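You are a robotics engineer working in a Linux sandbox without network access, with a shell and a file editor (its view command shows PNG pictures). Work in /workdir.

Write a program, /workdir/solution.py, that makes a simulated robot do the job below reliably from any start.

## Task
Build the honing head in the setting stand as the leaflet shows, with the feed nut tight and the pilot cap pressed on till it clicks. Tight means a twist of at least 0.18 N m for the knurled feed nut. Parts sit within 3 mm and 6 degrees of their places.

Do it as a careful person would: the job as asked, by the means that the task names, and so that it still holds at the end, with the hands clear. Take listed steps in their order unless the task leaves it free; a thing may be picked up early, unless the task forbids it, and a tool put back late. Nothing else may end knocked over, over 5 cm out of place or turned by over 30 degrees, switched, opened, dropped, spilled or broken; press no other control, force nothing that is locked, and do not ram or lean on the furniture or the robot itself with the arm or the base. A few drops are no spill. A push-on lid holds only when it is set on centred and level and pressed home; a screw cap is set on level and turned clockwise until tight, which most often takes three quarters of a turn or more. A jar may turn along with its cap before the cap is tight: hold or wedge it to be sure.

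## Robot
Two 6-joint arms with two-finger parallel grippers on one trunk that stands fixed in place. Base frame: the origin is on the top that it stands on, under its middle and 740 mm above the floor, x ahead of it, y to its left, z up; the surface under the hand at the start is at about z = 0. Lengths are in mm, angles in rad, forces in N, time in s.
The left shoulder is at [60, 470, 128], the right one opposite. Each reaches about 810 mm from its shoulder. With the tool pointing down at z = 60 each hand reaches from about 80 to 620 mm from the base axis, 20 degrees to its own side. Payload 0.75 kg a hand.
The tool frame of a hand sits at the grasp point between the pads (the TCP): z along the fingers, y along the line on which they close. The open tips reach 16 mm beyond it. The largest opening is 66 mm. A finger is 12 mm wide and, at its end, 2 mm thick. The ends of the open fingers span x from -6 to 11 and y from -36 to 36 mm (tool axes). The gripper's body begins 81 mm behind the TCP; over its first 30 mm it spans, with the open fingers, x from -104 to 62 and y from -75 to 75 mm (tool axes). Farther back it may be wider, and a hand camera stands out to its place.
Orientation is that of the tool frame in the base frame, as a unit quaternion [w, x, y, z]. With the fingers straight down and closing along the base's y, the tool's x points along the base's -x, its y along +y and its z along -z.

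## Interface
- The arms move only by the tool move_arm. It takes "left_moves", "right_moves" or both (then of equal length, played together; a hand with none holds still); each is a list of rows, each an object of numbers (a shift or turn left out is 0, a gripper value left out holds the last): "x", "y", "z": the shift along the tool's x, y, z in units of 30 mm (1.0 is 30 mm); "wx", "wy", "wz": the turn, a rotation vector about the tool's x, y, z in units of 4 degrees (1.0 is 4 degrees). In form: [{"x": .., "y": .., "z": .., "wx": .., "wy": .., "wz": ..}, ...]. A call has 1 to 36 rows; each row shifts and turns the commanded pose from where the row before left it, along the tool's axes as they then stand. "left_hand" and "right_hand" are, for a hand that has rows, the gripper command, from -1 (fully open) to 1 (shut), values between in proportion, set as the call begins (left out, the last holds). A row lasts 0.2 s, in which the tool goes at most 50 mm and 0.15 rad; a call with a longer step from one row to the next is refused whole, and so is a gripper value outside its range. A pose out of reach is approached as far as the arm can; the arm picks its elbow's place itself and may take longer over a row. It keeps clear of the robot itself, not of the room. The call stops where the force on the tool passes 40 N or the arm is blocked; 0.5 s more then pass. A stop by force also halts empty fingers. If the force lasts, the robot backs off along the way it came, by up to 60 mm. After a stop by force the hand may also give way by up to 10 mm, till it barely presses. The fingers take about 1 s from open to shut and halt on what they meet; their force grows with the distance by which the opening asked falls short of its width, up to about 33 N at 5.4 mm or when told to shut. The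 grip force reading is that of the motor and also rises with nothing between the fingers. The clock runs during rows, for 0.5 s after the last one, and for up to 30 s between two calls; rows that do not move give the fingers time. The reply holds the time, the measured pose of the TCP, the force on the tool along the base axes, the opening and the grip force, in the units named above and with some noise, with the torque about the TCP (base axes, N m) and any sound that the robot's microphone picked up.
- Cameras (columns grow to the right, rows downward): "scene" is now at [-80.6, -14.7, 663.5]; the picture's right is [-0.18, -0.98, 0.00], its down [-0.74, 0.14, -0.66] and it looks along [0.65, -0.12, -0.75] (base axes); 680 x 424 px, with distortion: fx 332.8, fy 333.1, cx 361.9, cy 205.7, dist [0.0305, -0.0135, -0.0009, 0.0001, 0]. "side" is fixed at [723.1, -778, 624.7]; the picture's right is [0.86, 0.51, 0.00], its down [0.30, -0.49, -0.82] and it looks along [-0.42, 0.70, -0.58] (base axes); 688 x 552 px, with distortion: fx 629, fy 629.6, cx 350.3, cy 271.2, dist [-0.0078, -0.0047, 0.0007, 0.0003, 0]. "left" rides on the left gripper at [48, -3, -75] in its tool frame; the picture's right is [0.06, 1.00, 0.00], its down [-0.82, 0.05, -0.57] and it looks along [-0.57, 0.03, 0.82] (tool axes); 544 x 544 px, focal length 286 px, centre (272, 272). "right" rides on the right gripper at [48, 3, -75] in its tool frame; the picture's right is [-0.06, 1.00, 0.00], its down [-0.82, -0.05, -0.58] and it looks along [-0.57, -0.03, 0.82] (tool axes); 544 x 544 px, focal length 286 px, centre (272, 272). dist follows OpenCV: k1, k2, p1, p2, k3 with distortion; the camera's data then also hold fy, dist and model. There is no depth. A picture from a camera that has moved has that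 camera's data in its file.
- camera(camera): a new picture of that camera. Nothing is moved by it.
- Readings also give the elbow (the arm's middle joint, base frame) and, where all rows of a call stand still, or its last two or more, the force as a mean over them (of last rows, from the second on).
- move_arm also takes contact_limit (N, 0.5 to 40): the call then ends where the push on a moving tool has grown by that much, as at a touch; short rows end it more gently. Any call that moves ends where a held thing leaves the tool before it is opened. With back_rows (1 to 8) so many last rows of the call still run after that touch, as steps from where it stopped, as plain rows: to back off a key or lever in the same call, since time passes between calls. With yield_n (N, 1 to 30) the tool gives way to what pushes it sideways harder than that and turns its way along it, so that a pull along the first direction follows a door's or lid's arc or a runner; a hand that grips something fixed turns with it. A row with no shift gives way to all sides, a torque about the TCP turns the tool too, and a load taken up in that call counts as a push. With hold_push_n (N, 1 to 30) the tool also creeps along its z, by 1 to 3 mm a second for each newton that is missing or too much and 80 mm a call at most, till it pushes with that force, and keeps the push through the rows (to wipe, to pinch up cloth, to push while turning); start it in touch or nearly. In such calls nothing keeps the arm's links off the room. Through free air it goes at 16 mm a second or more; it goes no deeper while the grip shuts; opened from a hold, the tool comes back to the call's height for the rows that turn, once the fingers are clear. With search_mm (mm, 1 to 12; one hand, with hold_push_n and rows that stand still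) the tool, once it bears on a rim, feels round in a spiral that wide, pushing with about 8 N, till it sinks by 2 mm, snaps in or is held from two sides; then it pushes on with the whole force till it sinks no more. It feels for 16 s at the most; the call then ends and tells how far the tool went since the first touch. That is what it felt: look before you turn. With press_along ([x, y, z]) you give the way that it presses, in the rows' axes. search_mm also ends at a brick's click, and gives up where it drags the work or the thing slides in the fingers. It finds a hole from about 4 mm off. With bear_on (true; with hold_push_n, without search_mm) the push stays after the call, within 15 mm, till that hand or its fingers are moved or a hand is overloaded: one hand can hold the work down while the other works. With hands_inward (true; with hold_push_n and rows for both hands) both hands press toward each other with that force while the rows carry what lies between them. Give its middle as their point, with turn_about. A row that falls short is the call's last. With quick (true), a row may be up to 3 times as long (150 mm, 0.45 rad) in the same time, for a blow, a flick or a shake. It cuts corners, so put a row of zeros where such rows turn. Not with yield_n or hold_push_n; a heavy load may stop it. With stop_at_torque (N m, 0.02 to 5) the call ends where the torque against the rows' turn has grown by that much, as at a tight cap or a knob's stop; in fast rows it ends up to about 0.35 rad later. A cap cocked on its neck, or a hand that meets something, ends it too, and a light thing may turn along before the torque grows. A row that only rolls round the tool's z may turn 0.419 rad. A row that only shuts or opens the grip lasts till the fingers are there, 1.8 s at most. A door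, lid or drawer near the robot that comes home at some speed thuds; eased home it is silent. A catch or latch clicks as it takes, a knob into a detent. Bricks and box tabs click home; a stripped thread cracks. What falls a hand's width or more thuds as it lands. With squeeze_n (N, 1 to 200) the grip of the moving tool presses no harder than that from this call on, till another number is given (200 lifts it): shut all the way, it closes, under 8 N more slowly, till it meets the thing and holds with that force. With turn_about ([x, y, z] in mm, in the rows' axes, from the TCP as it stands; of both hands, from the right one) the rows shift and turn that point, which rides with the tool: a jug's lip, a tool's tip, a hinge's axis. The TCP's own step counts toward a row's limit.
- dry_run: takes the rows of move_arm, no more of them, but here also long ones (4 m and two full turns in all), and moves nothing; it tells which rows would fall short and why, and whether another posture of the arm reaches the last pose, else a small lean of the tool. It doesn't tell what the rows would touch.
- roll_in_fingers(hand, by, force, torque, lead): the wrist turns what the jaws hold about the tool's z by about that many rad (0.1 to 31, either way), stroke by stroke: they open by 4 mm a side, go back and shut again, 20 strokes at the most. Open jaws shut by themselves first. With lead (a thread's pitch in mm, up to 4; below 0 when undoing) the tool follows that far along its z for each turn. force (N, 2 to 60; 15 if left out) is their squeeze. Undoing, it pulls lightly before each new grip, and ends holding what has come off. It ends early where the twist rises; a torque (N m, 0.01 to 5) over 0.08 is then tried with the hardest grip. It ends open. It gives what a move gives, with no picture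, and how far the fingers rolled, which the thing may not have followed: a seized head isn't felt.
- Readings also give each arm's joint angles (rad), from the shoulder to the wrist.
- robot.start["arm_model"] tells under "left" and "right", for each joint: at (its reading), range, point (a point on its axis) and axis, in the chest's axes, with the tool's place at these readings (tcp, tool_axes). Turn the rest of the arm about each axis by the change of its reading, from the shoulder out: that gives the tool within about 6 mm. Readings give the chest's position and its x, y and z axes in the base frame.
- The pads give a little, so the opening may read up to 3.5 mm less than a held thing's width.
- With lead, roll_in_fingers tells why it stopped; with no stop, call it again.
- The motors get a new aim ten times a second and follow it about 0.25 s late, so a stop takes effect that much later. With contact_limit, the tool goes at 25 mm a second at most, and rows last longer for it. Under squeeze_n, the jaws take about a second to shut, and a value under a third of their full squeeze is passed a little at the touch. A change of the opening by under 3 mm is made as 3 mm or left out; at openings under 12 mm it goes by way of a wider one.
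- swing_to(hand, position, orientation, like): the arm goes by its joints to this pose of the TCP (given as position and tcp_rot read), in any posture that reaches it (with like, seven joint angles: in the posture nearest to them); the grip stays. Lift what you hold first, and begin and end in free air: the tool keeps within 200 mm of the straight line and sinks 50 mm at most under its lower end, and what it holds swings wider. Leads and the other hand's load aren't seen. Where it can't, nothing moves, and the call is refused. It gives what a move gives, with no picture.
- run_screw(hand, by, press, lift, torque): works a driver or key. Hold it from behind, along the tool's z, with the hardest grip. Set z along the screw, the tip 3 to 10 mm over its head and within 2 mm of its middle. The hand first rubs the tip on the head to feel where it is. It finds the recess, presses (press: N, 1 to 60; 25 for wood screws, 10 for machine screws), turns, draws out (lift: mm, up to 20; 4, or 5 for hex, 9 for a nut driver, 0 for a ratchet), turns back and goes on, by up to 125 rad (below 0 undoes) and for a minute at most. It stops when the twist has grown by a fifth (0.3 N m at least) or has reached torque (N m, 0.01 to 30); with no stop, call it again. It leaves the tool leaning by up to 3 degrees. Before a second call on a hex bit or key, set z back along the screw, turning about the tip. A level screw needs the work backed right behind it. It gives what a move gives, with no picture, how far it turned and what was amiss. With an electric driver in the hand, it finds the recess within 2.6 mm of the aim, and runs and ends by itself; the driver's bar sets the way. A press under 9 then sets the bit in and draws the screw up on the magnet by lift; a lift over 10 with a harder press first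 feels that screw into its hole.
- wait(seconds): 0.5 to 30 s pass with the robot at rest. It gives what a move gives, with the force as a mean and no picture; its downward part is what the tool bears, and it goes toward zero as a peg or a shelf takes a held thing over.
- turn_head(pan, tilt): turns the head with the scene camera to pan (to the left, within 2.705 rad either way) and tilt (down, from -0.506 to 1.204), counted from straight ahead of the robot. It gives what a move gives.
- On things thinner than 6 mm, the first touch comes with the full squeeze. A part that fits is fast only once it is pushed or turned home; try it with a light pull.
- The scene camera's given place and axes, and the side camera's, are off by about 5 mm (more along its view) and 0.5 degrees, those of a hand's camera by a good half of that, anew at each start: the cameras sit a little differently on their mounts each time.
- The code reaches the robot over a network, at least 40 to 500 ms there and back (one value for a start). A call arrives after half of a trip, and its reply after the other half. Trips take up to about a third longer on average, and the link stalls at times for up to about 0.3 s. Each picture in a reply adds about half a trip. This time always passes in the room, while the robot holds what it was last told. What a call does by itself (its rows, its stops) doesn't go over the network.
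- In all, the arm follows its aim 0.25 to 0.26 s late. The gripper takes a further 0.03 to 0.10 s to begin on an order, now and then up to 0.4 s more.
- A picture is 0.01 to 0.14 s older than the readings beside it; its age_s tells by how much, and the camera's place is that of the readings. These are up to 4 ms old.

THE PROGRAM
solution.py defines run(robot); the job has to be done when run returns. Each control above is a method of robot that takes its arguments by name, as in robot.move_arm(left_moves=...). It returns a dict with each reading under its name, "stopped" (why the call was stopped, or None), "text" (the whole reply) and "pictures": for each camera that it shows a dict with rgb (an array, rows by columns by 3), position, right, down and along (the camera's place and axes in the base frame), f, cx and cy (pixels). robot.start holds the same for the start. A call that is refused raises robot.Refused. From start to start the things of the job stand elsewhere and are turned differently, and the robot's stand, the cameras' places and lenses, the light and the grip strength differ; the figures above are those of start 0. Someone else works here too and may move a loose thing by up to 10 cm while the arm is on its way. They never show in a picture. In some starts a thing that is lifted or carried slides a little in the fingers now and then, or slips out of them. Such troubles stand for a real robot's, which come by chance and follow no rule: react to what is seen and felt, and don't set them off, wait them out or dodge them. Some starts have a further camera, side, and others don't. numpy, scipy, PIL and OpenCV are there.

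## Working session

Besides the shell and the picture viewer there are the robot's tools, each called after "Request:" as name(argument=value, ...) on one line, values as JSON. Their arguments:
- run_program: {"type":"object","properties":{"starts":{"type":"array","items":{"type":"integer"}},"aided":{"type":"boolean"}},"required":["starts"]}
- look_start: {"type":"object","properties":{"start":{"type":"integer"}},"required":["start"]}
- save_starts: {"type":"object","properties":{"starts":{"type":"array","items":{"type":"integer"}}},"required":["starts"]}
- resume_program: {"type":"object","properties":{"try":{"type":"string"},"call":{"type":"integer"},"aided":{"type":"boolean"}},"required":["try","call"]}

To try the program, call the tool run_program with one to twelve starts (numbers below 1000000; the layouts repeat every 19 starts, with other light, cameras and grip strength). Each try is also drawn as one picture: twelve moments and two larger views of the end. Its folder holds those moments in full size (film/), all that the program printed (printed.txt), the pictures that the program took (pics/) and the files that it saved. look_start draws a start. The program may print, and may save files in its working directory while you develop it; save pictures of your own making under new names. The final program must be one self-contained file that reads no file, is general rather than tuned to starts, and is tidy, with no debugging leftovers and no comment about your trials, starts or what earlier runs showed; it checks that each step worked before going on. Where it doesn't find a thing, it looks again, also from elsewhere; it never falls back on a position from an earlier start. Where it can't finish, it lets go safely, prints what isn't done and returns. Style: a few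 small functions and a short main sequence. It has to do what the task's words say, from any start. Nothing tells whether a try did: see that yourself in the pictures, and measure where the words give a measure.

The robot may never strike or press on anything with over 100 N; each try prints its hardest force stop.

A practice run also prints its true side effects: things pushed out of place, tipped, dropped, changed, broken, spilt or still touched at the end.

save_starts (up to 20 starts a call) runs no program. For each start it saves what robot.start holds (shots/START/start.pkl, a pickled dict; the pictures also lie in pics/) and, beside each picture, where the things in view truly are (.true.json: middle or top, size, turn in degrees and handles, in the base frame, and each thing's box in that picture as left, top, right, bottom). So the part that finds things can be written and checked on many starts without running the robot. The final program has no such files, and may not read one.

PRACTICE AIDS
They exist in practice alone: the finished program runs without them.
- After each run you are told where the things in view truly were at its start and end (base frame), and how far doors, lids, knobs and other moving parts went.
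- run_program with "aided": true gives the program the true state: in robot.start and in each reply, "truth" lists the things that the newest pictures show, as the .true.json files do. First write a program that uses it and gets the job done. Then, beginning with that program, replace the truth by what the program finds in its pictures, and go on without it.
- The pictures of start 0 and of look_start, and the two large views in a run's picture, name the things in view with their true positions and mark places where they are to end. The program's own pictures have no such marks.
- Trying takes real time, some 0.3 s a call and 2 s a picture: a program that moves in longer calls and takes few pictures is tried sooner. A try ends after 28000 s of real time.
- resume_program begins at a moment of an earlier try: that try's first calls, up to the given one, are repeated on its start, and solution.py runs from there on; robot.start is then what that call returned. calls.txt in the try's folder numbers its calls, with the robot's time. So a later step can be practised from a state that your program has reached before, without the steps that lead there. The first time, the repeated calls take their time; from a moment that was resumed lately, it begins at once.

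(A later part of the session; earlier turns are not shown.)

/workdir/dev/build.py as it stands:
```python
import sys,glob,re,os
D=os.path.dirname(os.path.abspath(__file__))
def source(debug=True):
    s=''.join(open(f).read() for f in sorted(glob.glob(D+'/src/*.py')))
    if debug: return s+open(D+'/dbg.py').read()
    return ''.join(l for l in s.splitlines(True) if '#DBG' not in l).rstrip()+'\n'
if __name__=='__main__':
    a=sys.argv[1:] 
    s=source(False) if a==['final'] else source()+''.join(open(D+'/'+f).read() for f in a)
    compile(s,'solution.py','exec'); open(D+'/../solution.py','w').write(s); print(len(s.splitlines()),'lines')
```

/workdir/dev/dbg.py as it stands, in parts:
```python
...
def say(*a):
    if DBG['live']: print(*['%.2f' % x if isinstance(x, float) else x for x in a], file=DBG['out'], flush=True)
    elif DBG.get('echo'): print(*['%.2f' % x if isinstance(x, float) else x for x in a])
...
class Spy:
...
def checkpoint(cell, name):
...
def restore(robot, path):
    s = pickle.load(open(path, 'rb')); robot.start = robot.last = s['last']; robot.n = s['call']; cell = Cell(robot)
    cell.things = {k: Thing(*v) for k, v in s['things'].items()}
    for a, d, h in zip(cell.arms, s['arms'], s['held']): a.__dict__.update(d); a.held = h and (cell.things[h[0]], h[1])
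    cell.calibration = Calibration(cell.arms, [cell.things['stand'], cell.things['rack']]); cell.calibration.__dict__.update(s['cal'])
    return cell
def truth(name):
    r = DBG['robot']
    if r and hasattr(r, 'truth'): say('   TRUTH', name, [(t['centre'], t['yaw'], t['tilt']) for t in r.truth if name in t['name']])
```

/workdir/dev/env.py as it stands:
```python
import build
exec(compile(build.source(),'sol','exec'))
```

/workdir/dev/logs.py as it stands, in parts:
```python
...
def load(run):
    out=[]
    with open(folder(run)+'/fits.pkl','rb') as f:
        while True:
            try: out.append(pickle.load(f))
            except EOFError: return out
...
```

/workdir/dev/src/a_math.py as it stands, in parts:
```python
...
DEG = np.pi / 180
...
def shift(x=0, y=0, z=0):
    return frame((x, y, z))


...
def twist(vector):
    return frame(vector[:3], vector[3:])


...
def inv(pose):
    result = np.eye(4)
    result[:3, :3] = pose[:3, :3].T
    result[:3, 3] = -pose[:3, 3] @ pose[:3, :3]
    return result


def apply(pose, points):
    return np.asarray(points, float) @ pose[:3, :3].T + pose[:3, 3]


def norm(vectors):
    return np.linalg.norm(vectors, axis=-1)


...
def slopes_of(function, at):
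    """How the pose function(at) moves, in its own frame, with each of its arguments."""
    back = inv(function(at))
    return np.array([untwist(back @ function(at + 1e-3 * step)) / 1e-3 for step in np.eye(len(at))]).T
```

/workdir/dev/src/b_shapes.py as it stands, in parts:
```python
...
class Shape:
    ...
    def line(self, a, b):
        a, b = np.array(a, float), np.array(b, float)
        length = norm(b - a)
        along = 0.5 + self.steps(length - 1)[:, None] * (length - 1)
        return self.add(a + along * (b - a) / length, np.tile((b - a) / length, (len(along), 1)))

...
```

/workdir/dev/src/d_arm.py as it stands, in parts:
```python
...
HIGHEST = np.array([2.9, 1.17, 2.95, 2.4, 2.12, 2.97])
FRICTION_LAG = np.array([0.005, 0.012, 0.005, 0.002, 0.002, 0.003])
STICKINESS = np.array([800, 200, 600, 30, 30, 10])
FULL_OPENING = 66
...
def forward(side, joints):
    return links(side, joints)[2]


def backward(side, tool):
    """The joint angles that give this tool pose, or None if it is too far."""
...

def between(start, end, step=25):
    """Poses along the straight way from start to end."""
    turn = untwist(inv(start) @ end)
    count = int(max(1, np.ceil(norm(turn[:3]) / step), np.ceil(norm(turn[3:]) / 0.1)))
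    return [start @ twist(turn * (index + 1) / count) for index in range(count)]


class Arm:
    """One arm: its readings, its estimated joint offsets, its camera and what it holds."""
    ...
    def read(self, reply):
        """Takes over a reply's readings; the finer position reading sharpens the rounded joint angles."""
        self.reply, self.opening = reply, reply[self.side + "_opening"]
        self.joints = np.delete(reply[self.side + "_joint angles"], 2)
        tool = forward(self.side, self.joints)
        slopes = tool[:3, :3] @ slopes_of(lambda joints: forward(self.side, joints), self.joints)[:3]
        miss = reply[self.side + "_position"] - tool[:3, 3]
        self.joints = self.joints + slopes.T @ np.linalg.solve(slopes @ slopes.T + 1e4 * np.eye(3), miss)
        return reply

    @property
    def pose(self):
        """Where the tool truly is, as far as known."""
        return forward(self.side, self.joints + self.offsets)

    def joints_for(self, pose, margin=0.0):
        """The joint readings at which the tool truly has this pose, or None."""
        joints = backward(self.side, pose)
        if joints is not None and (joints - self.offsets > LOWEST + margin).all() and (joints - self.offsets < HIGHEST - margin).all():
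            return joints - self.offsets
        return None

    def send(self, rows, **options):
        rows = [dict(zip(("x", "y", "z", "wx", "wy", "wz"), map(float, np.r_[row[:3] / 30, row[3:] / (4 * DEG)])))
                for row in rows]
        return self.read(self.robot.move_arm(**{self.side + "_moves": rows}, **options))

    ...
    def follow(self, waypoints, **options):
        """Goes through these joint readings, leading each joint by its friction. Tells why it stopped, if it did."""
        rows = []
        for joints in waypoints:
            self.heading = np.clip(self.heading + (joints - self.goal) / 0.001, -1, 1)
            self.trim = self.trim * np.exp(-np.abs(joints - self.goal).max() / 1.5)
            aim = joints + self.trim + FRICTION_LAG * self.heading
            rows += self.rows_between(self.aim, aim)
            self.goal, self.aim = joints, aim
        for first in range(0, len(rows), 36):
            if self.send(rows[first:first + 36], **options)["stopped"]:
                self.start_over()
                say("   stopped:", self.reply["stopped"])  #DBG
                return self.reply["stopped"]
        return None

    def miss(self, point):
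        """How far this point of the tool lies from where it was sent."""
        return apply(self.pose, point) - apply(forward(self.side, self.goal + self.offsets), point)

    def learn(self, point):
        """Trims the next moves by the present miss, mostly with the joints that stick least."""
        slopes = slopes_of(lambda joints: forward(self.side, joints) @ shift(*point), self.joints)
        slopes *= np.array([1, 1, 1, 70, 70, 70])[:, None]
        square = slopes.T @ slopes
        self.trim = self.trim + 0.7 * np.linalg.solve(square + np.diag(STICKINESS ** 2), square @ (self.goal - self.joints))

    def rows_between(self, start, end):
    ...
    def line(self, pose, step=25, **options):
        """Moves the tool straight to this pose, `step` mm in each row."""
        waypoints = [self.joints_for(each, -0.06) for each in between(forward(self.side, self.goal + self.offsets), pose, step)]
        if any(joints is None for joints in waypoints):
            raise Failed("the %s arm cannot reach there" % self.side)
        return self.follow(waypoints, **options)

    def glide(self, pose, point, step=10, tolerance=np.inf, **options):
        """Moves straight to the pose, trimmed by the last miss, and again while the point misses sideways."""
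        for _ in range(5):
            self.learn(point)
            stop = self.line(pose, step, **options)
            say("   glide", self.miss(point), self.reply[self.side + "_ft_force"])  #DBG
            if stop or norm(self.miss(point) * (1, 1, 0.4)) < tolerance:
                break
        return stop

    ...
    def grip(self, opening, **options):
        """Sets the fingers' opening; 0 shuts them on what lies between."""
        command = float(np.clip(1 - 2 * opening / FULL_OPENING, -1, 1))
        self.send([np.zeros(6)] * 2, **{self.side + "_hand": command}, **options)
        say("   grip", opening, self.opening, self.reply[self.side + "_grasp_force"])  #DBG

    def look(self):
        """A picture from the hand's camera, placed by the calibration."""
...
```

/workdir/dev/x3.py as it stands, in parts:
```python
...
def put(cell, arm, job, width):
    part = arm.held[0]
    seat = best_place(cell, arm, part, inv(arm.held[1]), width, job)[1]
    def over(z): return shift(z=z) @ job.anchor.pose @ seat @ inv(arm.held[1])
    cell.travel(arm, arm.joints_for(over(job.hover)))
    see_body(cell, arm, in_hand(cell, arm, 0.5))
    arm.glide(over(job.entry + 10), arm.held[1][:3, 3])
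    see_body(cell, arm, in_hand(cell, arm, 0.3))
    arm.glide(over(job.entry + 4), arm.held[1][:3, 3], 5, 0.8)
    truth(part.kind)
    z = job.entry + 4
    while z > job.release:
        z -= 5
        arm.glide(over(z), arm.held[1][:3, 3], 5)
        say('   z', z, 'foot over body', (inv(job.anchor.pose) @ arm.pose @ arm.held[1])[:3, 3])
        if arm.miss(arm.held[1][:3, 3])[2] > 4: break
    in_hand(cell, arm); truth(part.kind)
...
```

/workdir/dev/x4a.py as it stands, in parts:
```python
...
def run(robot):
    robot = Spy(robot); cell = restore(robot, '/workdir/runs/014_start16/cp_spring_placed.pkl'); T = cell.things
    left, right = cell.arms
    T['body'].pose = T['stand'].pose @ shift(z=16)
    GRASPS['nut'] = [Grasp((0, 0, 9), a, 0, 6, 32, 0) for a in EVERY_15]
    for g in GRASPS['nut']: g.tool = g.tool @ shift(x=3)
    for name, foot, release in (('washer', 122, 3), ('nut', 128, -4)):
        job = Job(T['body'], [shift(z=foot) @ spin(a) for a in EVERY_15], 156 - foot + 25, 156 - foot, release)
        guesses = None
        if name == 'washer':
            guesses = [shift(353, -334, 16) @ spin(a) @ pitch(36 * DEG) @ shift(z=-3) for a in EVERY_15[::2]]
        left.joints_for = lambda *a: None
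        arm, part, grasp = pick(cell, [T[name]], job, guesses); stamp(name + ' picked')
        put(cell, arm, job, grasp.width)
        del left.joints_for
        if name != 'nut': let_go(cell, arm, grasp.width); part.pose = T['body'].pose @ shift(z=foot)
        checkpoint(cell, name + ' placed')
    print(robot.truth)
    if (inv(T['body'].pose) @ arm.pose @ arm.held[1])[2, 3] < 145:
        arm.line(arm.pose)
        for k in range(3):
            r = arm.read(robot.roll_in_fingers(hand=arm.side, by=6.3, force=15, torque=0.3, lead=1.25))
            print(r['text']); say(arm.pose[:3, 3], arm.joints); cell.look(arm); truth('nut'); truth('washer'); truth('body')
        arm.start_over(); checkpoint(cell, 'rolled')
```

```bash
cd /workdir; cut -c1-150 runs/015_start16/log.txt | tail -90
```

```text
   grasp right washer [ 353. -334.   13.] 0.98 [ 0.  0. -1.] 26
   grip 40 39.80 0.10
   travel right 13 2 [ 0.43  0.03  2.08  0.01  1.07 -0.08]
   fit #1 washer 0.47 149 [ 1.91  6.64 -0.93] [-48.41   0.54 150.04]
tilted [0.16 0.55 0.82] [ 359.49 -336.37   12.07]
   TRUTH washer [([353.0, -334.0, 16.0], -94.0, 36)]
   grasp right washer [ 359.49 -336.37   12.07] 1.73 [-0.16 -0.55 -0.82] 26
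   travel right 11 0 [ 0.68  0.44  1.65 -0.32  1.6  -0.64]
   fit #2 washer 0.52 138 [-0.97  0.93 -1.71] [-0.71 -1.22  0.04]
   glide [-0.56 -0.1  -1.24] [5.4, 5.1, -1.2]
   glide [ 0.12 -0.68 -1.31] [0.8, 0.9, 2.5]
   glide [-0.18  0.04 -1.39] [0.7, 1.1, 3.3]
   grip 0 24.60 26.10
   fit #4 washer 0.14 123 [ 0.46 -0.57  0.03] [0.28 0.1  0.03]
   inhand 0.14 [-0.3  -0.74 -0.  ] [-0.3   0.02 -0.04]
   fit #5 washer 0.20 132 [ 0.85 -1.36  0.29] [0.4  0.78 0.08]
   inhand 0.20 [-0.65 -1.68 -0.21] [-0.59  0.65 -0.09]
== washer picked | call 381 t 492.20 cpu 2.30
   travel right 22 2 [1.08 0.41 1.07 0.01 1.71 1.54]
   fit #6 washer 0.31 134 [ 0.67 -1.88  0.25] [0.84 0.32 0.11]
   inhand 0.31 [-0.19 -2.22 -0.17] [-0.89  0.09 -0.12]
   fit #6 stand 0.68 292 [-1.03  0.09 -0.13] [ 0.06  0.18 -0.1 ]
   sight stand 0.48
   glide [-0.47  0.51 -5.14] [1.5, 1.3, 2.0]
   fit #7 washer 0.46 127 [ 0.12 -0.55  0.07] [-0.37 -0.09  0.04]
   inhand 0.46 [ 0.03 -0.46 -0.06] [ 0.38  0.   -0.04]
   fit #7 stand 0.66 311 [-0.45  0.    0.12] [-0.03  0.11 -0.06]
   sight stand 0.18
   glide [-0.4   0.65 -2.75] [5.4, 9.6, 1.4]
   glide [-0.81  0.01 -2.96] [2.9, 5.5, -1.6]
   glide [-0.66 -0.33  1.1 ] [4.2, 8.5, 3.3]
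   glide [-0.78 -0.34  1.14] [0.8, 3.5, 0.5]
   glide [-0.87 -0.34  1.23] [0.8, 2.6, 0.3]
   TRUTH washer [([269.0, -50.0, 181.0], 159.0, 1)]
   glide [0.63 0.72 4.16] [2.7, 5.2, 2.4]
   z 33 foot over body [  0.64   0.72 159.16]
   fit #8 washer 0.52 124 [-0.1  -0.18  0.3 ] [-0.36  0.42  0.  ]
   inhand 0.52 [ 0.01 -0.09 -0.27] [ 0.24  0.5  -0.01]
   TRUTH washer [([271.0, -50.0, 178.0], 158.0, 0)]
   grip 34 33.50 0.10
   TRUTH washer [([270.0, -51.0, 141.0], 159.0, 1)]
   TRUTH washer [([270.0, -51.0, 141.0], 159.0, 1)]
   fit #10 washer 0.09 136 [ -2.11  -0.62 -11.55] [ 0.03 -0.18 -0.  ]
   seated [ -1.44   1.91 147.92]
== washer placed | call 397 t 511.80 cpu 3.82
   grasp right nut [ 207. -242.    0.] 2.96 [ 0.  0. -1.] 32
   grip 46 45.60 0.00
   travel right 17 2 [ 1.   -0.12  2.29  0.01  1.   -0.13]
   fit #11 nut 0.26 183 [ 5.86 -2.7  -1.09] [-0.06  0.03 -0.27]
   glide [-0.93 -1.13 -2.59] [-0.6, 0.5, 1.4]
   glide [-0.02 -0.39 -2.57] [-0.5, 1.2, 2.8]
   glide [ 0.81 -0.27 -1.15] [-0.9, 2.4, 2.4]
   grip 0 31.20 26.30
   fit #13 nut 0.41 178 [ 0.38  0.11 -1.24] [ 0.52 -0.26 -0.07]
   inhand 0.41 [-0.18 -0.24  1.24] [-0.18 -0.55  0.07]
   fit #14 nut 0.53 177 [ 0.16  0.06 -0.48] [-1.39  1.46 -0.04]
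   inhand 0.53 [-0.81 -0.09  0.47] [-0.07  2.02  0.03]
== nut picked | call 408 t 526.80 cpu 4.82
   travel right 13 2 [ 1.1   0.39  1.09 -0.    1.67 -0.03]
   fit #15 nut 0.52 179 [-0.1  -0.13  0.14] [ 0.75 -0.5  -0.01]
   inhand 0.52 [ 0.46 -0.07 -0.13] [-0.17 -0.89  0.02]
   fit #15 stand 0.68 334 [-0.05  0.06 -0.17] [-0.03  0.01  0.04]
   sight stand 0.06
   glide [ 0.05 -0.72 -6.81] [2.2, 2.5, 1.5]
   fit #16 nut 0.53 179 [-0.03 -0.04  0.02] [ 0.11 -0.01 -0.  ]
   inhand 0.53 [ 0.07 -0.03 -0.02] [-0.07 -0.09  0.  ]
   fit #16 stand 0.68 312 [ 0.32 -0.01  0.52] [-0.02 -0.05 -0.  ]
   sight stand 0.34
   glide [-0.08  0.23 -5.8 ] [2.3, 4.0, 1.8]
   glide [ 0.04  0.07 -9.39] [5.9, 9.2, 1.4]
   glide [-0.81 -0.66 -7.91] [1.5, 3.3, -3.7]
   glide [-0.89 -0.32 -3.72] [2.9, 3.3, -2.5]
   glide [ 0.19 -0.53 -2.17] [0.7, 2.1, -2.8]
   TRUTH nut [([270.0, -52.0, 181.0], 15.0, 1)]
   glide [0.59 1.16 6.26] [4.6, 8.9, 0.9]
   z 27 foot over body [  0.6    1.15 161.26]
   fit #17 nut 0.50 177 [0.01 0.   0.05] [ 0.1  -0.28  0.  ]
   inhand 0.50 [ 0.08  0.04 -0.05] [ 0.13 -0.27 -0.  ]
   TRUTH nut [([271.0, -50.0, 185.0], 15.0, 2)]
== nut placed | call 419 t 539.80 cpu 6.05
```

```bash
cd /workdir/dev; cat > k5.py <<'EOF'
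from logs import *
np.set_printoptions(precision=1, suppress=True, linewidth=170, formatter={'float':lambda x:'%6.1f'%x})
run,cp,side=sys.argv[1:4]
L=load(run); s=pickle.load(open(cp,'rb')); aim=forward(side,s['arms'][side=='right']['aim'])
class R: start=s['last']
arm=Arm(R,side); a0=backward(side,aim); j0=arm.joints
for x in L:
    if x[0]=='call' and x[2]=='move_arm' and side+'_moves' in x[3]:
        for r in x[3][side+'_moves']: aim=aim@twist(np.r_[30*np.array([r['x'],r['y'],r['z']]),4*DEG*np.array([r['wx'],r['wy'],r['wz']])])
        arm.read(x[4]); a=backward(side,aim)
        sel=[0,1,2,4]
        print(x[1],'%.1f'%x[4]['time'],len(x[3][side+'_moves']),'daim',np.clip(1e3*(a-a0)[sel],-999,999),'dq',np.clip(1e3*(arm.joints-j0)[sel],-999,999),'lag',1e3*(a-arm.joints)[sel],'z %.1f'%x[4][side+'_position'][2]); a0,j0=a,arm.joints
EOF
OMP_NUM_THREADS=1 python3 k5.py 15_16 ../runs/014_start16/cp_spring_placed.pkl right
```

```text
369 476.0 2 daim [   0.0    0.0    0.0    0.0] dq [   0.6    1.9   -3.8    6.2] lag [   4.1  -12.3  -13.0   -5.2] z 186.4
370 479.6 13 daim [-678.8 -415.3  997.8 -625.3] dq [-666.3 -410.2  990.3 -628.7] lag [  -8.4  -17.4   -5.5   -1.8] z 71.5
372 483.7 11 daim [ 261.4  442.3 -436.1  539.8] dq [ 251.4  431.4 -423.9  530.8] lag [   1.6   -6.5  -17.7    7.2] z 54.8
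374 485.6 3 daim [ -24.6  -54.0  110.8 -110.6] dq [ -12.7  -32.3   94.2 -101.4] lag [ -10.4  -28.2   -1.1   -2.0] z 41.9
375 486.8 2 daim [  -8.0   26.3   27.2  -31.2] dq [ -10.8    3.1   27.7  -34.0] lag [  -7.6   -5.0   -1.6    0.7] z 33.6
376 488.1 2 daim [  -9.8    4.2   31.2  -36.8] dq [ -10.5    9.5   26.0  -32.3] lag [  -6.9  -10.3    3.6   -3.7] z 23.6
378 489.9 2 daim [   0.0    0.0    0.0    0.0] dq [  -2.4    1.5   -0.5   -7.0] lag [  -4.4  -11.8    4.1    3.3] z 23.0
380 492.2 5 daim [  -0.5 -117.6  -62.4  140.0] dq [   0.3  -98.8  -45.0  141.2] lag [  -5.3  -30.5  -13.3    2.1] z 75.8
382 498.1 22 daim [ 442.4  103.5 -686.8  140.1] dq [ 433.6   78.8 -682.1  147.5] lag [   3.6   -5.8  -18.1   -5.3] z 198.3
384 500.1 2 daim [   0.6    4.5   32.9  -34.9] dq [   0.5    2.8   27.9  -45.5] lag [   3.7   -4.1  -13.1    5.3] z 188.4
386 502.2 2 daim [  -0.0  -34.3   27.0  -28.8] dq [   0.0   -2.7   16.4  -19.7] lag [   3.7  -35.7   -2.5   -3.8] z 184.7
387 503.3 1 daim [  -0.0   -3.3   -0.3    1.1] dq [   0.1   -1.9    3.7   -0.4] lag [   3.5  -37.1   -6.4   -2.3] z 184.5
388 504.2 1 daim [  -0.0   -3.5   -0.3   -1.2] dq [  -0.1  -13.6    7.9   -9.3] lag [   3.6  -27.0  -14.6    5.8] z 188.5
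389 505.2 1 daim [  -0.0    1.5    0.0   -0.8] dq [   0.3   -0.4    0.6   -0.4] lag [   3.2  -25.2  -15.1    5.3] z 188.5
390 506.2 1 daim [  -0.0    1.5    0.0   -1.0] dq [   0.2   -0.2    0.0    0.1] lag [   3.1  -23.5  -15.1    4.2] z 188.6
391 507.3 1 daim [  -0.0    1.4   17.5  -17.9] dq [   0.0   -0.5    7.6  -14.9] lag [   3.0  -21.6   -5.2    1.2] z 186.5
393 508.9 1 daim [   1.7  -13.7    8.0  -14.7] dq [   0.1   -3.7   11.1  -13.2] lag [   4.6  -31.6   -8.3   -0.3] z 184.9
394 510.3 2 daim [   0.0    0.0    0.0    0.0] dq [   0.2   -2.4    0.7   -2.4] lag [   4.3  -29.1   -9.0    2.1] z 185.8
396 511.8 1 daim [   0.4   -5.8    2.8   -6.7] dq [   0.3   -4.3    2.4   -5.4] lag [   4.5  -30.6   -8.7    0.8] z 187.1
398 514.1 2 daim [   0.0    0.0    0.0    0.0] dq [   0.5   -4.9    3.4   -2.7] lag [   4.0  -25.7  -12.0    3.5] z 188.4
399 518.3 17 daim [-100.0 -498.5  999.0 -606.4] dq [ -81.1 -513.1  999.0 -593.3] lag [ -14.9  -11.0   -0.6   -9.6] z 64.0
401 520.3 3 daim [ -21.6   89.1   28.5  -98.3] dq [ -25.6   77.5   27.3  -99.6] lag [ -10.9    0.6    0.6   -8.3] z 36.5
402 521.5 2 daim [  -0.0   21.3   13.3  -40.1] dq [  -1.6   28.6    9.4  -38.1] lag [  -9.3   -6.8    4.4  -10.4] z 26.5
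403 522.7 2 daim [  -0.0   28.2   14.6  -44.8] dq [  -3.4   26.4   15.1  -47.2] lag [  -5.9   -5.0    3.9   -8.0] z 15.9
405 524.5 2 daim [   0.0    0.0    0.0    0.0] dq [  -1.2   -0.0    1.9   -2.0] lag [  -4.8   -5.0    1.9   -6.0] z 15.5
407 526.8 5 daim [  -0.4 -149.5  -88.9  212.2] dq [   0.7 -145.2  -61.0  202.1] lag [  -5.9   -9.3  -25.9    4.0] z 69.2
409 531.0 13 daim [ 132.0  539.0 -999.0  645.4] dq [ 123.0  541.5 -999.0  665.1] lag [   3.1  -11.8   -5.3  -15.7] z 203.6
411 533.0 2 daim [   1.1   -0.6   44.1  -34.8] dq [   1.2   -0.4   43.8  -43.0] lag [   3.1  -12.0   -5.0   -7.5] z 190.7
413 535.0 2 daim [   0.5   -7.4   18.6  -20.9] dq [   0.2   -0.2   16.8  -20.0] lag [   3.4  -19.3   -3.2   -8.4] z 185.7
414 535.9 1 daim [  -0.0   -7.0   -0.5   -0.2] dq [  -0.3   -1.5   14.4  -13.9] lag [   3.6  -24.7  -18.1    5.4] z 182.1
415 536.9 1 daim [  -0.0  -11.2   -0.9   -0.3] dq [  -0.0   -3.6    0.8    3.3] lag [   3.6  -32.3  -19.8    1.7] z 183.6
416 537.9 1 daim [  -0.0   -9.4   -0.8   -3.3] dq [   0.4   -8.7   -0.2   -2.6] lag [   3.2  -33.0  -20.3    1.0] z 187.7
417 538.8 1 daim [  -0.0   -4.4   -0.4   -1.8] dq [  -0.3   -2.8   -0.7   -1.2] lag [   3.5  -34.6  -20.0    0.4] z 189.2
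418 539.8 1 daim [  -0.0   -8.6   17.3  -17.4] dq [   0.7  -13.4   10.0  -20.1] lag [   2.8  -29.8  -12.7    3.1] z 192.5
```

```bash
cd /workdir/dev; python3 - <<'EOF'
import re
p='src/d_arm.py'; s=open(p).read()
s=s.replace('''FRICTION_LAG = np.array([0.005, 0.012, 0.005, 0.002, 0.002, 0.003])
''','')
s=s.replace('''def between(start, end, step=25):''','''def lag(joints, heading):
    """How far the joints stay behind their command: they sag under the arm's weight and stick by friction."""
    forearm = np.sin(joints[1] + joints[2])
    reach = np.sin(joints[1] + 0.2) + forearm
    return 1e-3 * (np.array([0, -12 * reach, -9 * forearm, 0, 0, 0]) + np.array([5, 4 + 6 * abs(reach), 6, 2, 2, 3]) * heading)


def between(start, end, step=25):''')
s=s.replace("aim = joints + self.trim + FRICTION_LAG * self.heading","aim = joints + self.trim + lag(joints, self.heading)")
s=s.replace('''    def learn(self, point):
        """Trims the next moves by the present miss, mostly with the joints that stick least."""
        slopes = slopes_of(lambda joints: forward(self.side, joints) @ shift(*point), self.joints)
        slopes *= np.array([1, 1, 1, 70, 70, 70])[:, None]
        square = slopes.T @ slopes
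        self.trim = self.trim + 0.7 * np.linalg.solve(square + np.diag(STICKINESS ** 2), square @ (self.goal - self.joints))
''','''    def learn(self, point, rise):
        """Trims the next moves by the present miss, upward by `rise` at most, mostly with the joints that stick least."""
        slopes = slopes_of(lambda joints: forward(self.side, joints) @ shift(*point), self.joints)
        slopes = np.vstack([self.pose[:3, :3] @ slopes[:3], 70 * slopes[3:]])
        wanted = slopes @ (self.goal - self.joints)
        wanted[2] = min(wanted[2], rise)
        self.trim = self.trim + 0.7 * np.linalg.solve(slopes.T @ slopes + np.diag(STICKINESS ** 2), slopes.T @ wanted)
''')
s=s.replace('''            self.learn(point)
''','''            self.learn(point, abs(pose[2, 3] - self.target[2, 3]))
''')
s=s.replace('''            if stop or norm(self.miss(point) * (1, 1, 0.4)) < tolerance:''','''            if stop or norm(self.miss(point) * (1, 1, 0.4 * (self.miss(point)[2] > 0))) < tolerance:''')
s=s.replace('''    def joints_for(self, pose, margin=0.0):''','''    @property
    def target(self):
        """Where the tool was last sent."""
        return forward(self.side, self.goal + self.offsets)

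    def joints_for(self, pose, margin=0.0):''')
s=s.replace("apply(forward(self.side, self.goal + self.offsets), point)","apply(self.target, point)")
s=s.replace("between(forward(self.side, self.goal + self.offsets), pose, step)","between(self.target, pose, step)")
open(p,'w').write(s)
p='x3.py'; s=open(p).read()
s=s.replace("if arm.miss(arm.held[1][:3, 3])[2] > 4: break","if arm.miss(arm.held[1][:3, 3])[2] > 6: break").replace("arm.glide(over(job.entry + 10)","arm.glide(over(job.entry + 14)").replace("over(job.entry + 4), arm.held[1][:3, 3], 5, 0.8)","over(job.entry + 7), arm.held[1][:3, 3], 5, 0.8)").replace("z = job.entry + 4","z = job.entry + 7")
open(p,'w').write(s)
p='x4a.py'; s=open(p).read()
s=s.replace("014_start16/cp_spring_placed","015_start16/cp_washer_placed").replace("(('washer', 122, 3), ('nut', 128, -4))","(('nut', 128, -6),)")
open(p,'w').write(s)
EOF
python3 build.py truthcell.py x3.py x4a.py
```

```text
1152 lines
```

Request:
resume_program(try="015_start16", call=397, aided=true)

```text
start 16: the program ran to its end; ended at 765 s after 31 calls; force stops 0; side effects: none; picture: runs/016_start16/film.png
truly, at the start (base frame, mm): head body middle [433.0, 20.0, 78.0], turned 67.0 degrees; honing stone middle [240.0, 265.0, 37.0], turned -180.0 degrees; honing stone middle [240.0, 215.0, 37.0], turned -180.0 degrees; honing stone middle [240.0, 165.0, 37.0], turned -180.0 degrees; honing stone middle [240.0, 115.0, 37.0], turned -180.0 degrees; expander cone middle [268.0, -346.0, 25.0], turned 142.0 degrees; retaining cup middle [243.0, -151.0, 8.0], turned 123.0 degrees; feed spring middle [178.0, -56.0, 9.0], turned 172.0 degrees; thrust washer middle [353.0, -334.0, 16.0], turned -94.0 degrees; knurled feed nut middle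 [207.0, -242.0, 7.0], turned 16.0 degrees; pilot cap middle [398.0, -227.0, 9.0], turned -76.0 degrees; leaflet middle [595.0, -31.0, 133.0], turned -93.0 degrees
truly, at the end (base frame, mm): head body middle [270.0, -50.0, 94.0], turned -1.0 degrees; honing stone middle [288.0, -50.0, 79.0], turned -1.0 degrees; honing stone middle [252.0, -50.0, 79.0], turned 179.0 degrees; honing stone middle [270.0, -68.0, 79.0], turned -91.0 degrees; honing stone middle [270.0, -32.0, 79.0], turned 89.0 degrees; expander cone middle [270.0, -50.0, 95.0], turned 178.0 degrees; retaining cup middle [270.0, -51.0, 108.0], turned 133.0 degrees; feed spring middle [270.0, -50.0, 129.0], turned 99.0 degrees; thrust washer middle [270.0, -50.0, 141.0], turned 171.0 degrees; knurled feed nut middle [270.0, -50.0, 157.0], turned -40.0 degrees; pilot cap middle [398.0, -227.0, 9.0], turned -76.0 degrees; leaflet middle [595.0, -31.0, 133.0], turned -93.0 degrees
 0.4]
left_mean force: [0.11, 0.05, 0.05]
left_torque: [0.02, 0.0, -0.01]
left_opening: 65.9
left_grasp_force: 0.1
left_joint angles: [0.155, -0.443, 0.0, 1.707, -0.003, 1.754, 0.154]
left_elbow: [-14.0, 482.0, 425.1]
right_position: [274.3, -54.1, 148.4]
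right_tcp_rot: [0.006, 0.674, 0.738, 0.008]
right_ft_force: [0.2, 0.6, 0.9]
right_mean force: [0.3, 0.59, 1.65]
right_torque: [-0.03, 0.03, 0.07]
right_opening: 65.5
right_grasp_force: 0.1
right_joint angles: [1.101, 0.384, 0.0, 1.306, -0.014, 1.438, 2.583]
right_elbow: [135.9, -321.0, 384.0]
chest position: [-0.0, 0.0, 128.0]
chest axes: [[1.0, 0.0, 0.0], [0.0, 1.0, 0.0], [0.0, 0.0, 1.0]]
head pan, tilt: [-0.016, 1.082]
stops so far: 1, the hardest at 41 N
fingers rolled: 5.672
strokes: 5
time: 689.8
left_position: [293.1, 434.6, 317.0]
left_tcp_rot: [0.063, -0.001, 0.998, -0.008]
left_ft_force: [1.1, 0.0, 0.1]
left_mean force: [-0.12, 0.01, 0.05]
left_torque: [0.02, -0.02, -0.02]
left_opening: 65.9
left_grasp_force: 0.1
left_joint angles: [0.155, -0.443, 0.0, 1.707, -0.003, 1.754, 0.154]
left_elbow: [-14.0, 482.0, 425.1]
right_position: [272.5, -55.2, 133.6]
right_tcp_rot: [-0.003, 0.82, 0.572, -0.004]
right_ft_force: [0.3, -0.4, 1.3]
right_mean force: [-0.41, 0.14, 1.25]
right_torque: [-0.08, 0.06, 0.07]
right_opening: 65.9
right_grasp_force: 0.1
right_joint angles: [1.093, 0.396, 0.0, 1.337, 0.01, 1.412, 3.014]
right_elbow: [139.2, -317.9, 381.8]
chest position: [-0.0, 0.0, 128.0]
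chest axes: [[1.0, 0.0, 0.0], [0.0, 1.0, 0.0], [0.0, 0.0, 1.0]]
head pan, tilt: [-0.016, 1.082]
stops so far: 1, the hardest at 41 N
fingers rolled: 1.134
strokes: 3
time: 764.0
left_position: [293.1, 434.6, 317.0]
left_tcp_rot: [0.063, -0.001, 0.998, -0.008]
left_ft_force: [0.1, 0.3, -0.2]
left_mean force: [-0.16, -0.07, 0.04]
left_torque: [0.01, 0.0, 0.02]
left_opening: 65.9
left_grasp_force: 0.1
left_joint angles: [0.155, -0.443, 0.0, 1.707, -0.003, 1.754, 0.154]
left_elbow: [-14.0, 482.0, 425.1]
right_position: [274.6, -53.9, 127.6]
right_tcp_rot: [-0.004, 0.824, 0.566, -0.011]
right_ft_force: [0.9, -1.5, 1.1]
right_mean force: [0.57, -0.69, 0.97]
right_torque: [0.06, 0.0, 0.47]
right_opening: 65.9
right_grasp_force: 0.0
right_joint angles: [1.087, 0.417, 0.0, 1.325, 0.017, 1.415, 3.021]
right_elbow: [142.2, -314.0, 377.9]
chest position: [-0.0, 0.0, 128.0]
chest axes: [[1.0, 0.0, 0.0], [0.0, 1.0, 0.0], [0.0, 0.0, 1.0]]
head pan, tilt: [-0.016, 1.082]
stops so far: 1, the hardest at 41 N
fingers rolled: 0.628
strokes: 3
```

```bash
cd /workdir; cut -c1-420 runs/016_start16/log.txt | tail -70
```

```text
   grasp right nut [ 207. -242.    0.] 2.96 [ 0.  0. -1.] 32
   grip 46 45.60 0.10
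   travel right 17 2 [ 1.   -0.12  2.29  0.01  1.   -0.13]
   fit #1 nut 0.26 183 [ 6.14 -2.66 -1.11] [-0.06  0.02 -0.26]
   glide [-0.24 -0.08 -0.42] [-0.1, 2.1, 2.1]
   glide [ 0.56  0.91 -0.42] [-0.3, 2.0, 3.2]
   glide [ 0.24  0.12 -0.08] [1.9, 1.4, 3.0]
   grip 0 31.20 25.60
   fit #3 nut 0.42 179 [ 0.03  0.22 -1.1 ] [ 0.35 -0.31  0.06]
   inhand 0.42 [-0.04  0.13  1.11] [-0.03 -0.46 -0.06]
   fit #4 nut 0.54 179 [ 0.12  0.12 -0.42] [-1.38  1.61 -0.01]
   inhand 0.54 [-0.88 -0.05  0.39] [-0.16  2.12 -0.  ]
== nut picked | call 408 t 526.90 cpu 1.35
   travel right 13 2 [ 1.1   0.39  1.09 -0.    1.68 -0.02]
   fit #5 nut 0.51 179 [-0.03 -0.08  0.06] [ 0.6  -0.69 -0.01]
   inhand 0.51 [ 0.39 -0.01 -0.04] [ 0.06 -0.91  0.02]
   fit #5 stand 0.66 336 [-0.11 -0.26 -0.02] [-0.06  0.06 -0.02]
   sight stand 0.06
   glide [-0.56  0.29  0.26] [0.7, 0.2, 2.3]
   fit #6 nut 0.52 179 [-0.07 -0.05  0.07] [ 0.33 -0.11  0.01]
   inhand 0.52 [ 0.19 -0.04 -0.06] [-0.16 -0.31 -0.  ]
   fit #6 stand 0.66 327 [-0.17  0.59  0.04] [0.07 0.07 0.02]
   sight stand 0.23
   glide [ 0.22  0.05 -0.6 ] [1.5, 1.4, 1.7]
   TRUTH nut [([270.0, -51.0, 186.0], 15.0, 1)]
   glide [-0.1  0.1 -0.1] [1.2, 3.0, 2.8]
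   z 30 foot over body [ -0.09   0.1  157.9 ]
   glide [0.23 0.96 0.82] [4.3, 5.3, 1.7]
   z 25 foot over body [  0.24   0.96 153.82]
   glide [-1.04  0.32 -2.12] [1.6, 2.1, -0.2]
   z 20 foot over body [ -1.04   0.32 145.88]
   glide [-0.8  -0.29 -1.4 ] [5.0, 7.0, 0.9]
   z 15 foot over body [ -0.8   -0.28 141.6 ]
   glide [-0.69 -0.26 -0.1 ] [1.8, 1.3, 0.8]
   z 10 foot over body [ -0.69  -0.25 137.9 ]
   glide [-0.46  0.71  1.74] [0.2, 2.7, 5.1]
   z 5 foot over body [ -0.46   0.71 134.74]
   glide [-0.06  0.86  6.52] [0.5, 2.8, 13.1]
   z 0 foot over body [ -0.06   0.86 134.52]
   fit #7 nut 0.55 171 [-0.1  -0.1   0.23] [-0.58  0.66 -0.01]
   inhand 0.55 [-0.16 -0.02 -0.24] [-0.05  0.88 -0.  ]
   TRUTH nut [([270.0, -50.0, 158.0], 15.0, 0)]
== nut placed | call 421 t 543.10 cpu 2.62
   >> 423 roll_in_fingers fingers rolled: 5.672 | strokes: 5
[277.45 -49.18 150.18] [ 1.1   0.38  1.31 -0.01  1.44  2.58]
   TRUTH nut [([270.0, -50.0, 158.0], 55.0, 0)]
   TRUTH washer [([270.0, -50.0, 141.0], 172.0, 0)]
   TRUTH body [([270.0, -50.0, 94.0], -1.0, 0)]
   >> 425 roll_in_fingers fingers rolled: 1.134 | strokes: 3
[275.71 -50.31 135.26] [1.09 0.4  1.34 0.01 1.41 3.01]
   TRUTH nut [([270.0, -50.0, 158.0], -7.0, 0)]
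   TRUTH washer [([270.0, -50.0, 141.0], 172.0, 0)]
   TRUTH body [([270.0, -50.0, 94.0], -1.0, 0)]
   >> 427 roll_in_fingers fingers rolled: 0.628 | strokes: 3
[277.88 -48.98 129.17] [1.09 0.42 1.33 0.02 1.42 3.02]
   TRUTH nut [([270.0, -50.0, 157.0], -40.0, 0)]
   TRUTH washer [([270.0, -50.0, 141.0], 171.0, 0)]
   TRUTH body [([270.0, -50.0, 94.0], -1.0, 0)]
== rolled | call 428 t 764.00 cpu 2.96
```

View /workdir/runs/016_start16/film.png

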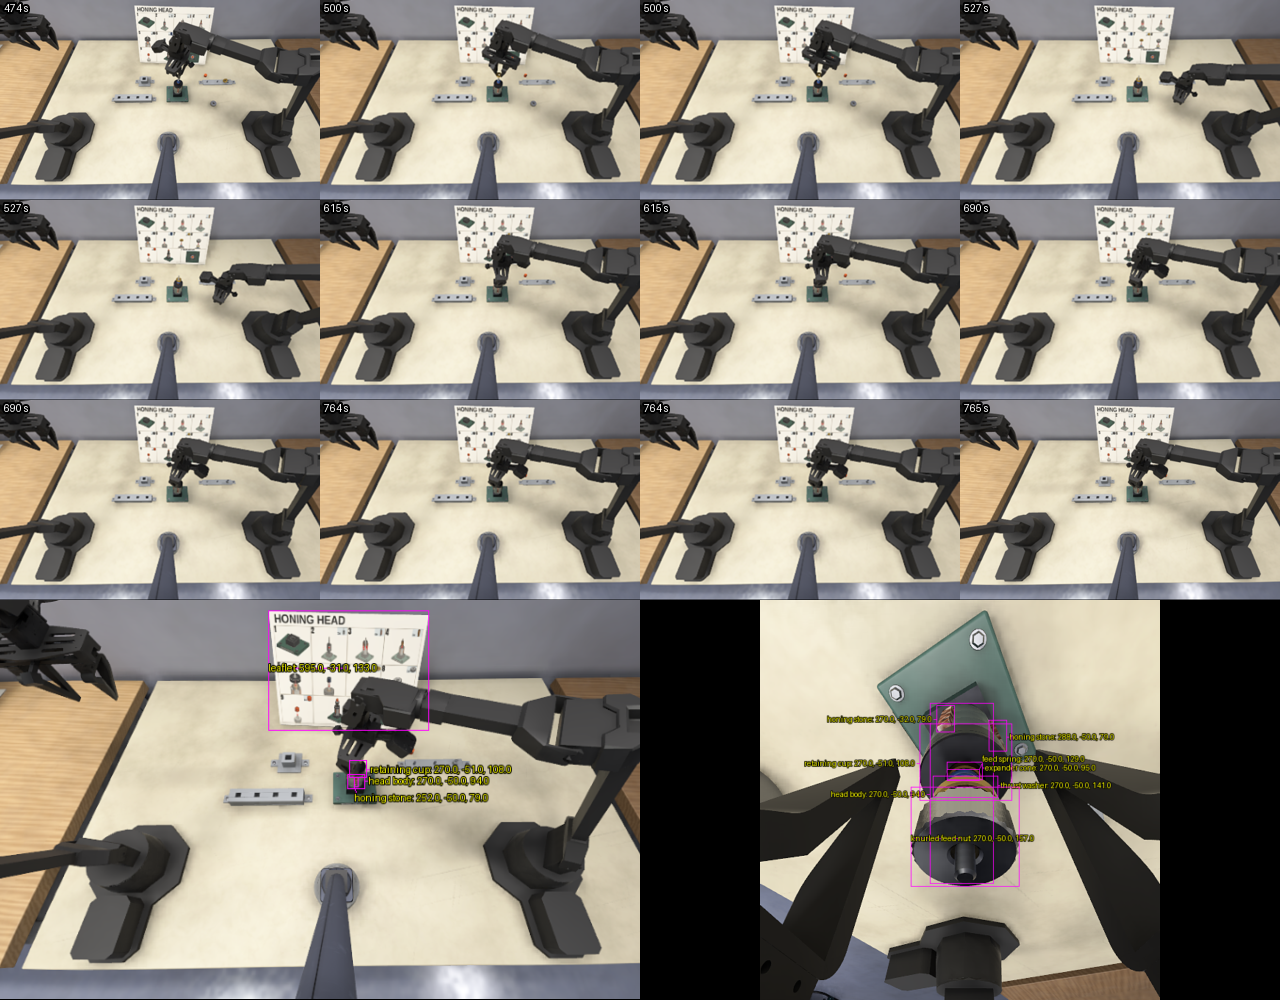

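```bash
cd /workdir/dev; cat > x4b.py <<'EOF'
def run(robot):
    robot = Spy(robot); cell = restore(robot, '/workdir/runs/016_start16/cp_nut_placed.pkl'); T = cell.things
    left, arm = cell.arms; nut = T['nut']
    def roll(to, **o):
        d = to - arm.goal[5]; n = int(np.ceil(abs(d) / 0.4)); six = np.eye(6)[5]
        r = arm.send([six * d / n] * n, **o); arm.goal, arm.aim = arm.goal + six * d, arm.aim + six * d
        say('  roll %.2f %.3f' % (to, arm.joints[5]), r['right_torque'], r['right_ft_force'], (inv(T['body'].pose) @ arm.pose)[:3, 3], r['right_opening'], r['stopped'])
        return r['right_torque'][2]
    def on_axis(z):
        p = arm.target.copy(); p[:3, 3] = apply(T['body'].pose, (0, 0, z)); return p
    z = (inv(T['body'].pose) @ arm.pose)[2, 3]
    arm.line(on_axis(z - 1))
    for k in range(10):
        done = False
        while arm.goal[5] < 2.5 and not done:
            tq = roll(min(arm.goal[5] + (1.3 if k < 4 else 0.65), 2.6)); done = abs(tq) > 0.3
        cell.look(arm); truth('nut'); truth('washer'); truth('spring'); truth('cone')
        checkpoint(cell, 'stroke %d' % k)
        if done: break
        arm.grip(42); arm.held = None
        roll(-2.6); z -= 0.8
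        arm.glide(on_axis(z), np.zeros(3), 5, 0.8)
        arm.grip(0)
EOF
python3 build.py truthcell.py x3.py x4b.py
```

```text
1148 lines
```

Request:
resume_program(try="016_start16", call=421, aided=true)

```text
start 16: the program ran to its end; ended at 669 s after 93 calls; force stops 0; side effects: head nut is still touched; picture: runs/017_start16/film.png
truly, at the start (base frame, mm): head body middle [433.0, 20.0, 78.0], turned 67.0 degrees; honing stone middle [240.0, 265.0, 37.0], turned -180.0 degrees; honing stone middle [240.0, 215.0, 37.0], turned -180.0 degrees; honing stone middle [240.0, 165.0, 37.0], turned -180.0 degrees; honing stone middle [240.0, 115.0, 37.0], turned -180.0 degrees; expander cone middle [268.0, -346.0, 25.0], turned 142.0 degrees; retaining cup middle [243.0, -151.0, 8.0], turned 123.0 degrees; feed spring middle [178.0, -56.0, 9.0], turned 172.0 degrees; thrust washer middle [353.0, -334.0, 16.0], turned -94.0 degrees; knurled feed nut middle [207.0, -242.0, 7.0], turned 16.0 degrees; pilot cap middle [398.0, -227.0, 9.0], turned -76.0 degrees; leaflet middle [595.0, -31.0, 133.0], turned -93.0 degrees
truly, at the end (base frame, mm): head body middle [270.0, -50.0, 94.0], turned -3.0 degrees; honing stone middle [288.0, -51.0, 79.0], turned -3.0 degrees; honing stone middle [252.0, -49.0, 79.0], turned 177.0 degrees; honing stone middle [269.0, -68.0, 79.0], turned -93.0 degrees; honing stone middle [271.0, -32.0, 79.0], turned 87.0 degrees; expander cone middle [270.0, -50.0, 95.0], turned 177.0 degrees; retaining cup middle [270.0, -51.0, 108.0], turned 133.0 degrees; feed spring middle [270.0, -49.0, 129.0], turned 97.0 degrees; thrust washer middle [270.0, -50.0, 141.0], turned 170.0 degrees; knurled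 feed nut middle [270.0, -50.0, 151.0], turned -4.0 degrees; pilot cap middle [398.0, -227.0, 9.0], turned -76.0 degrees; leaflet middle [595.0, -31.0, 133.0], turned -93.0 degrees
```

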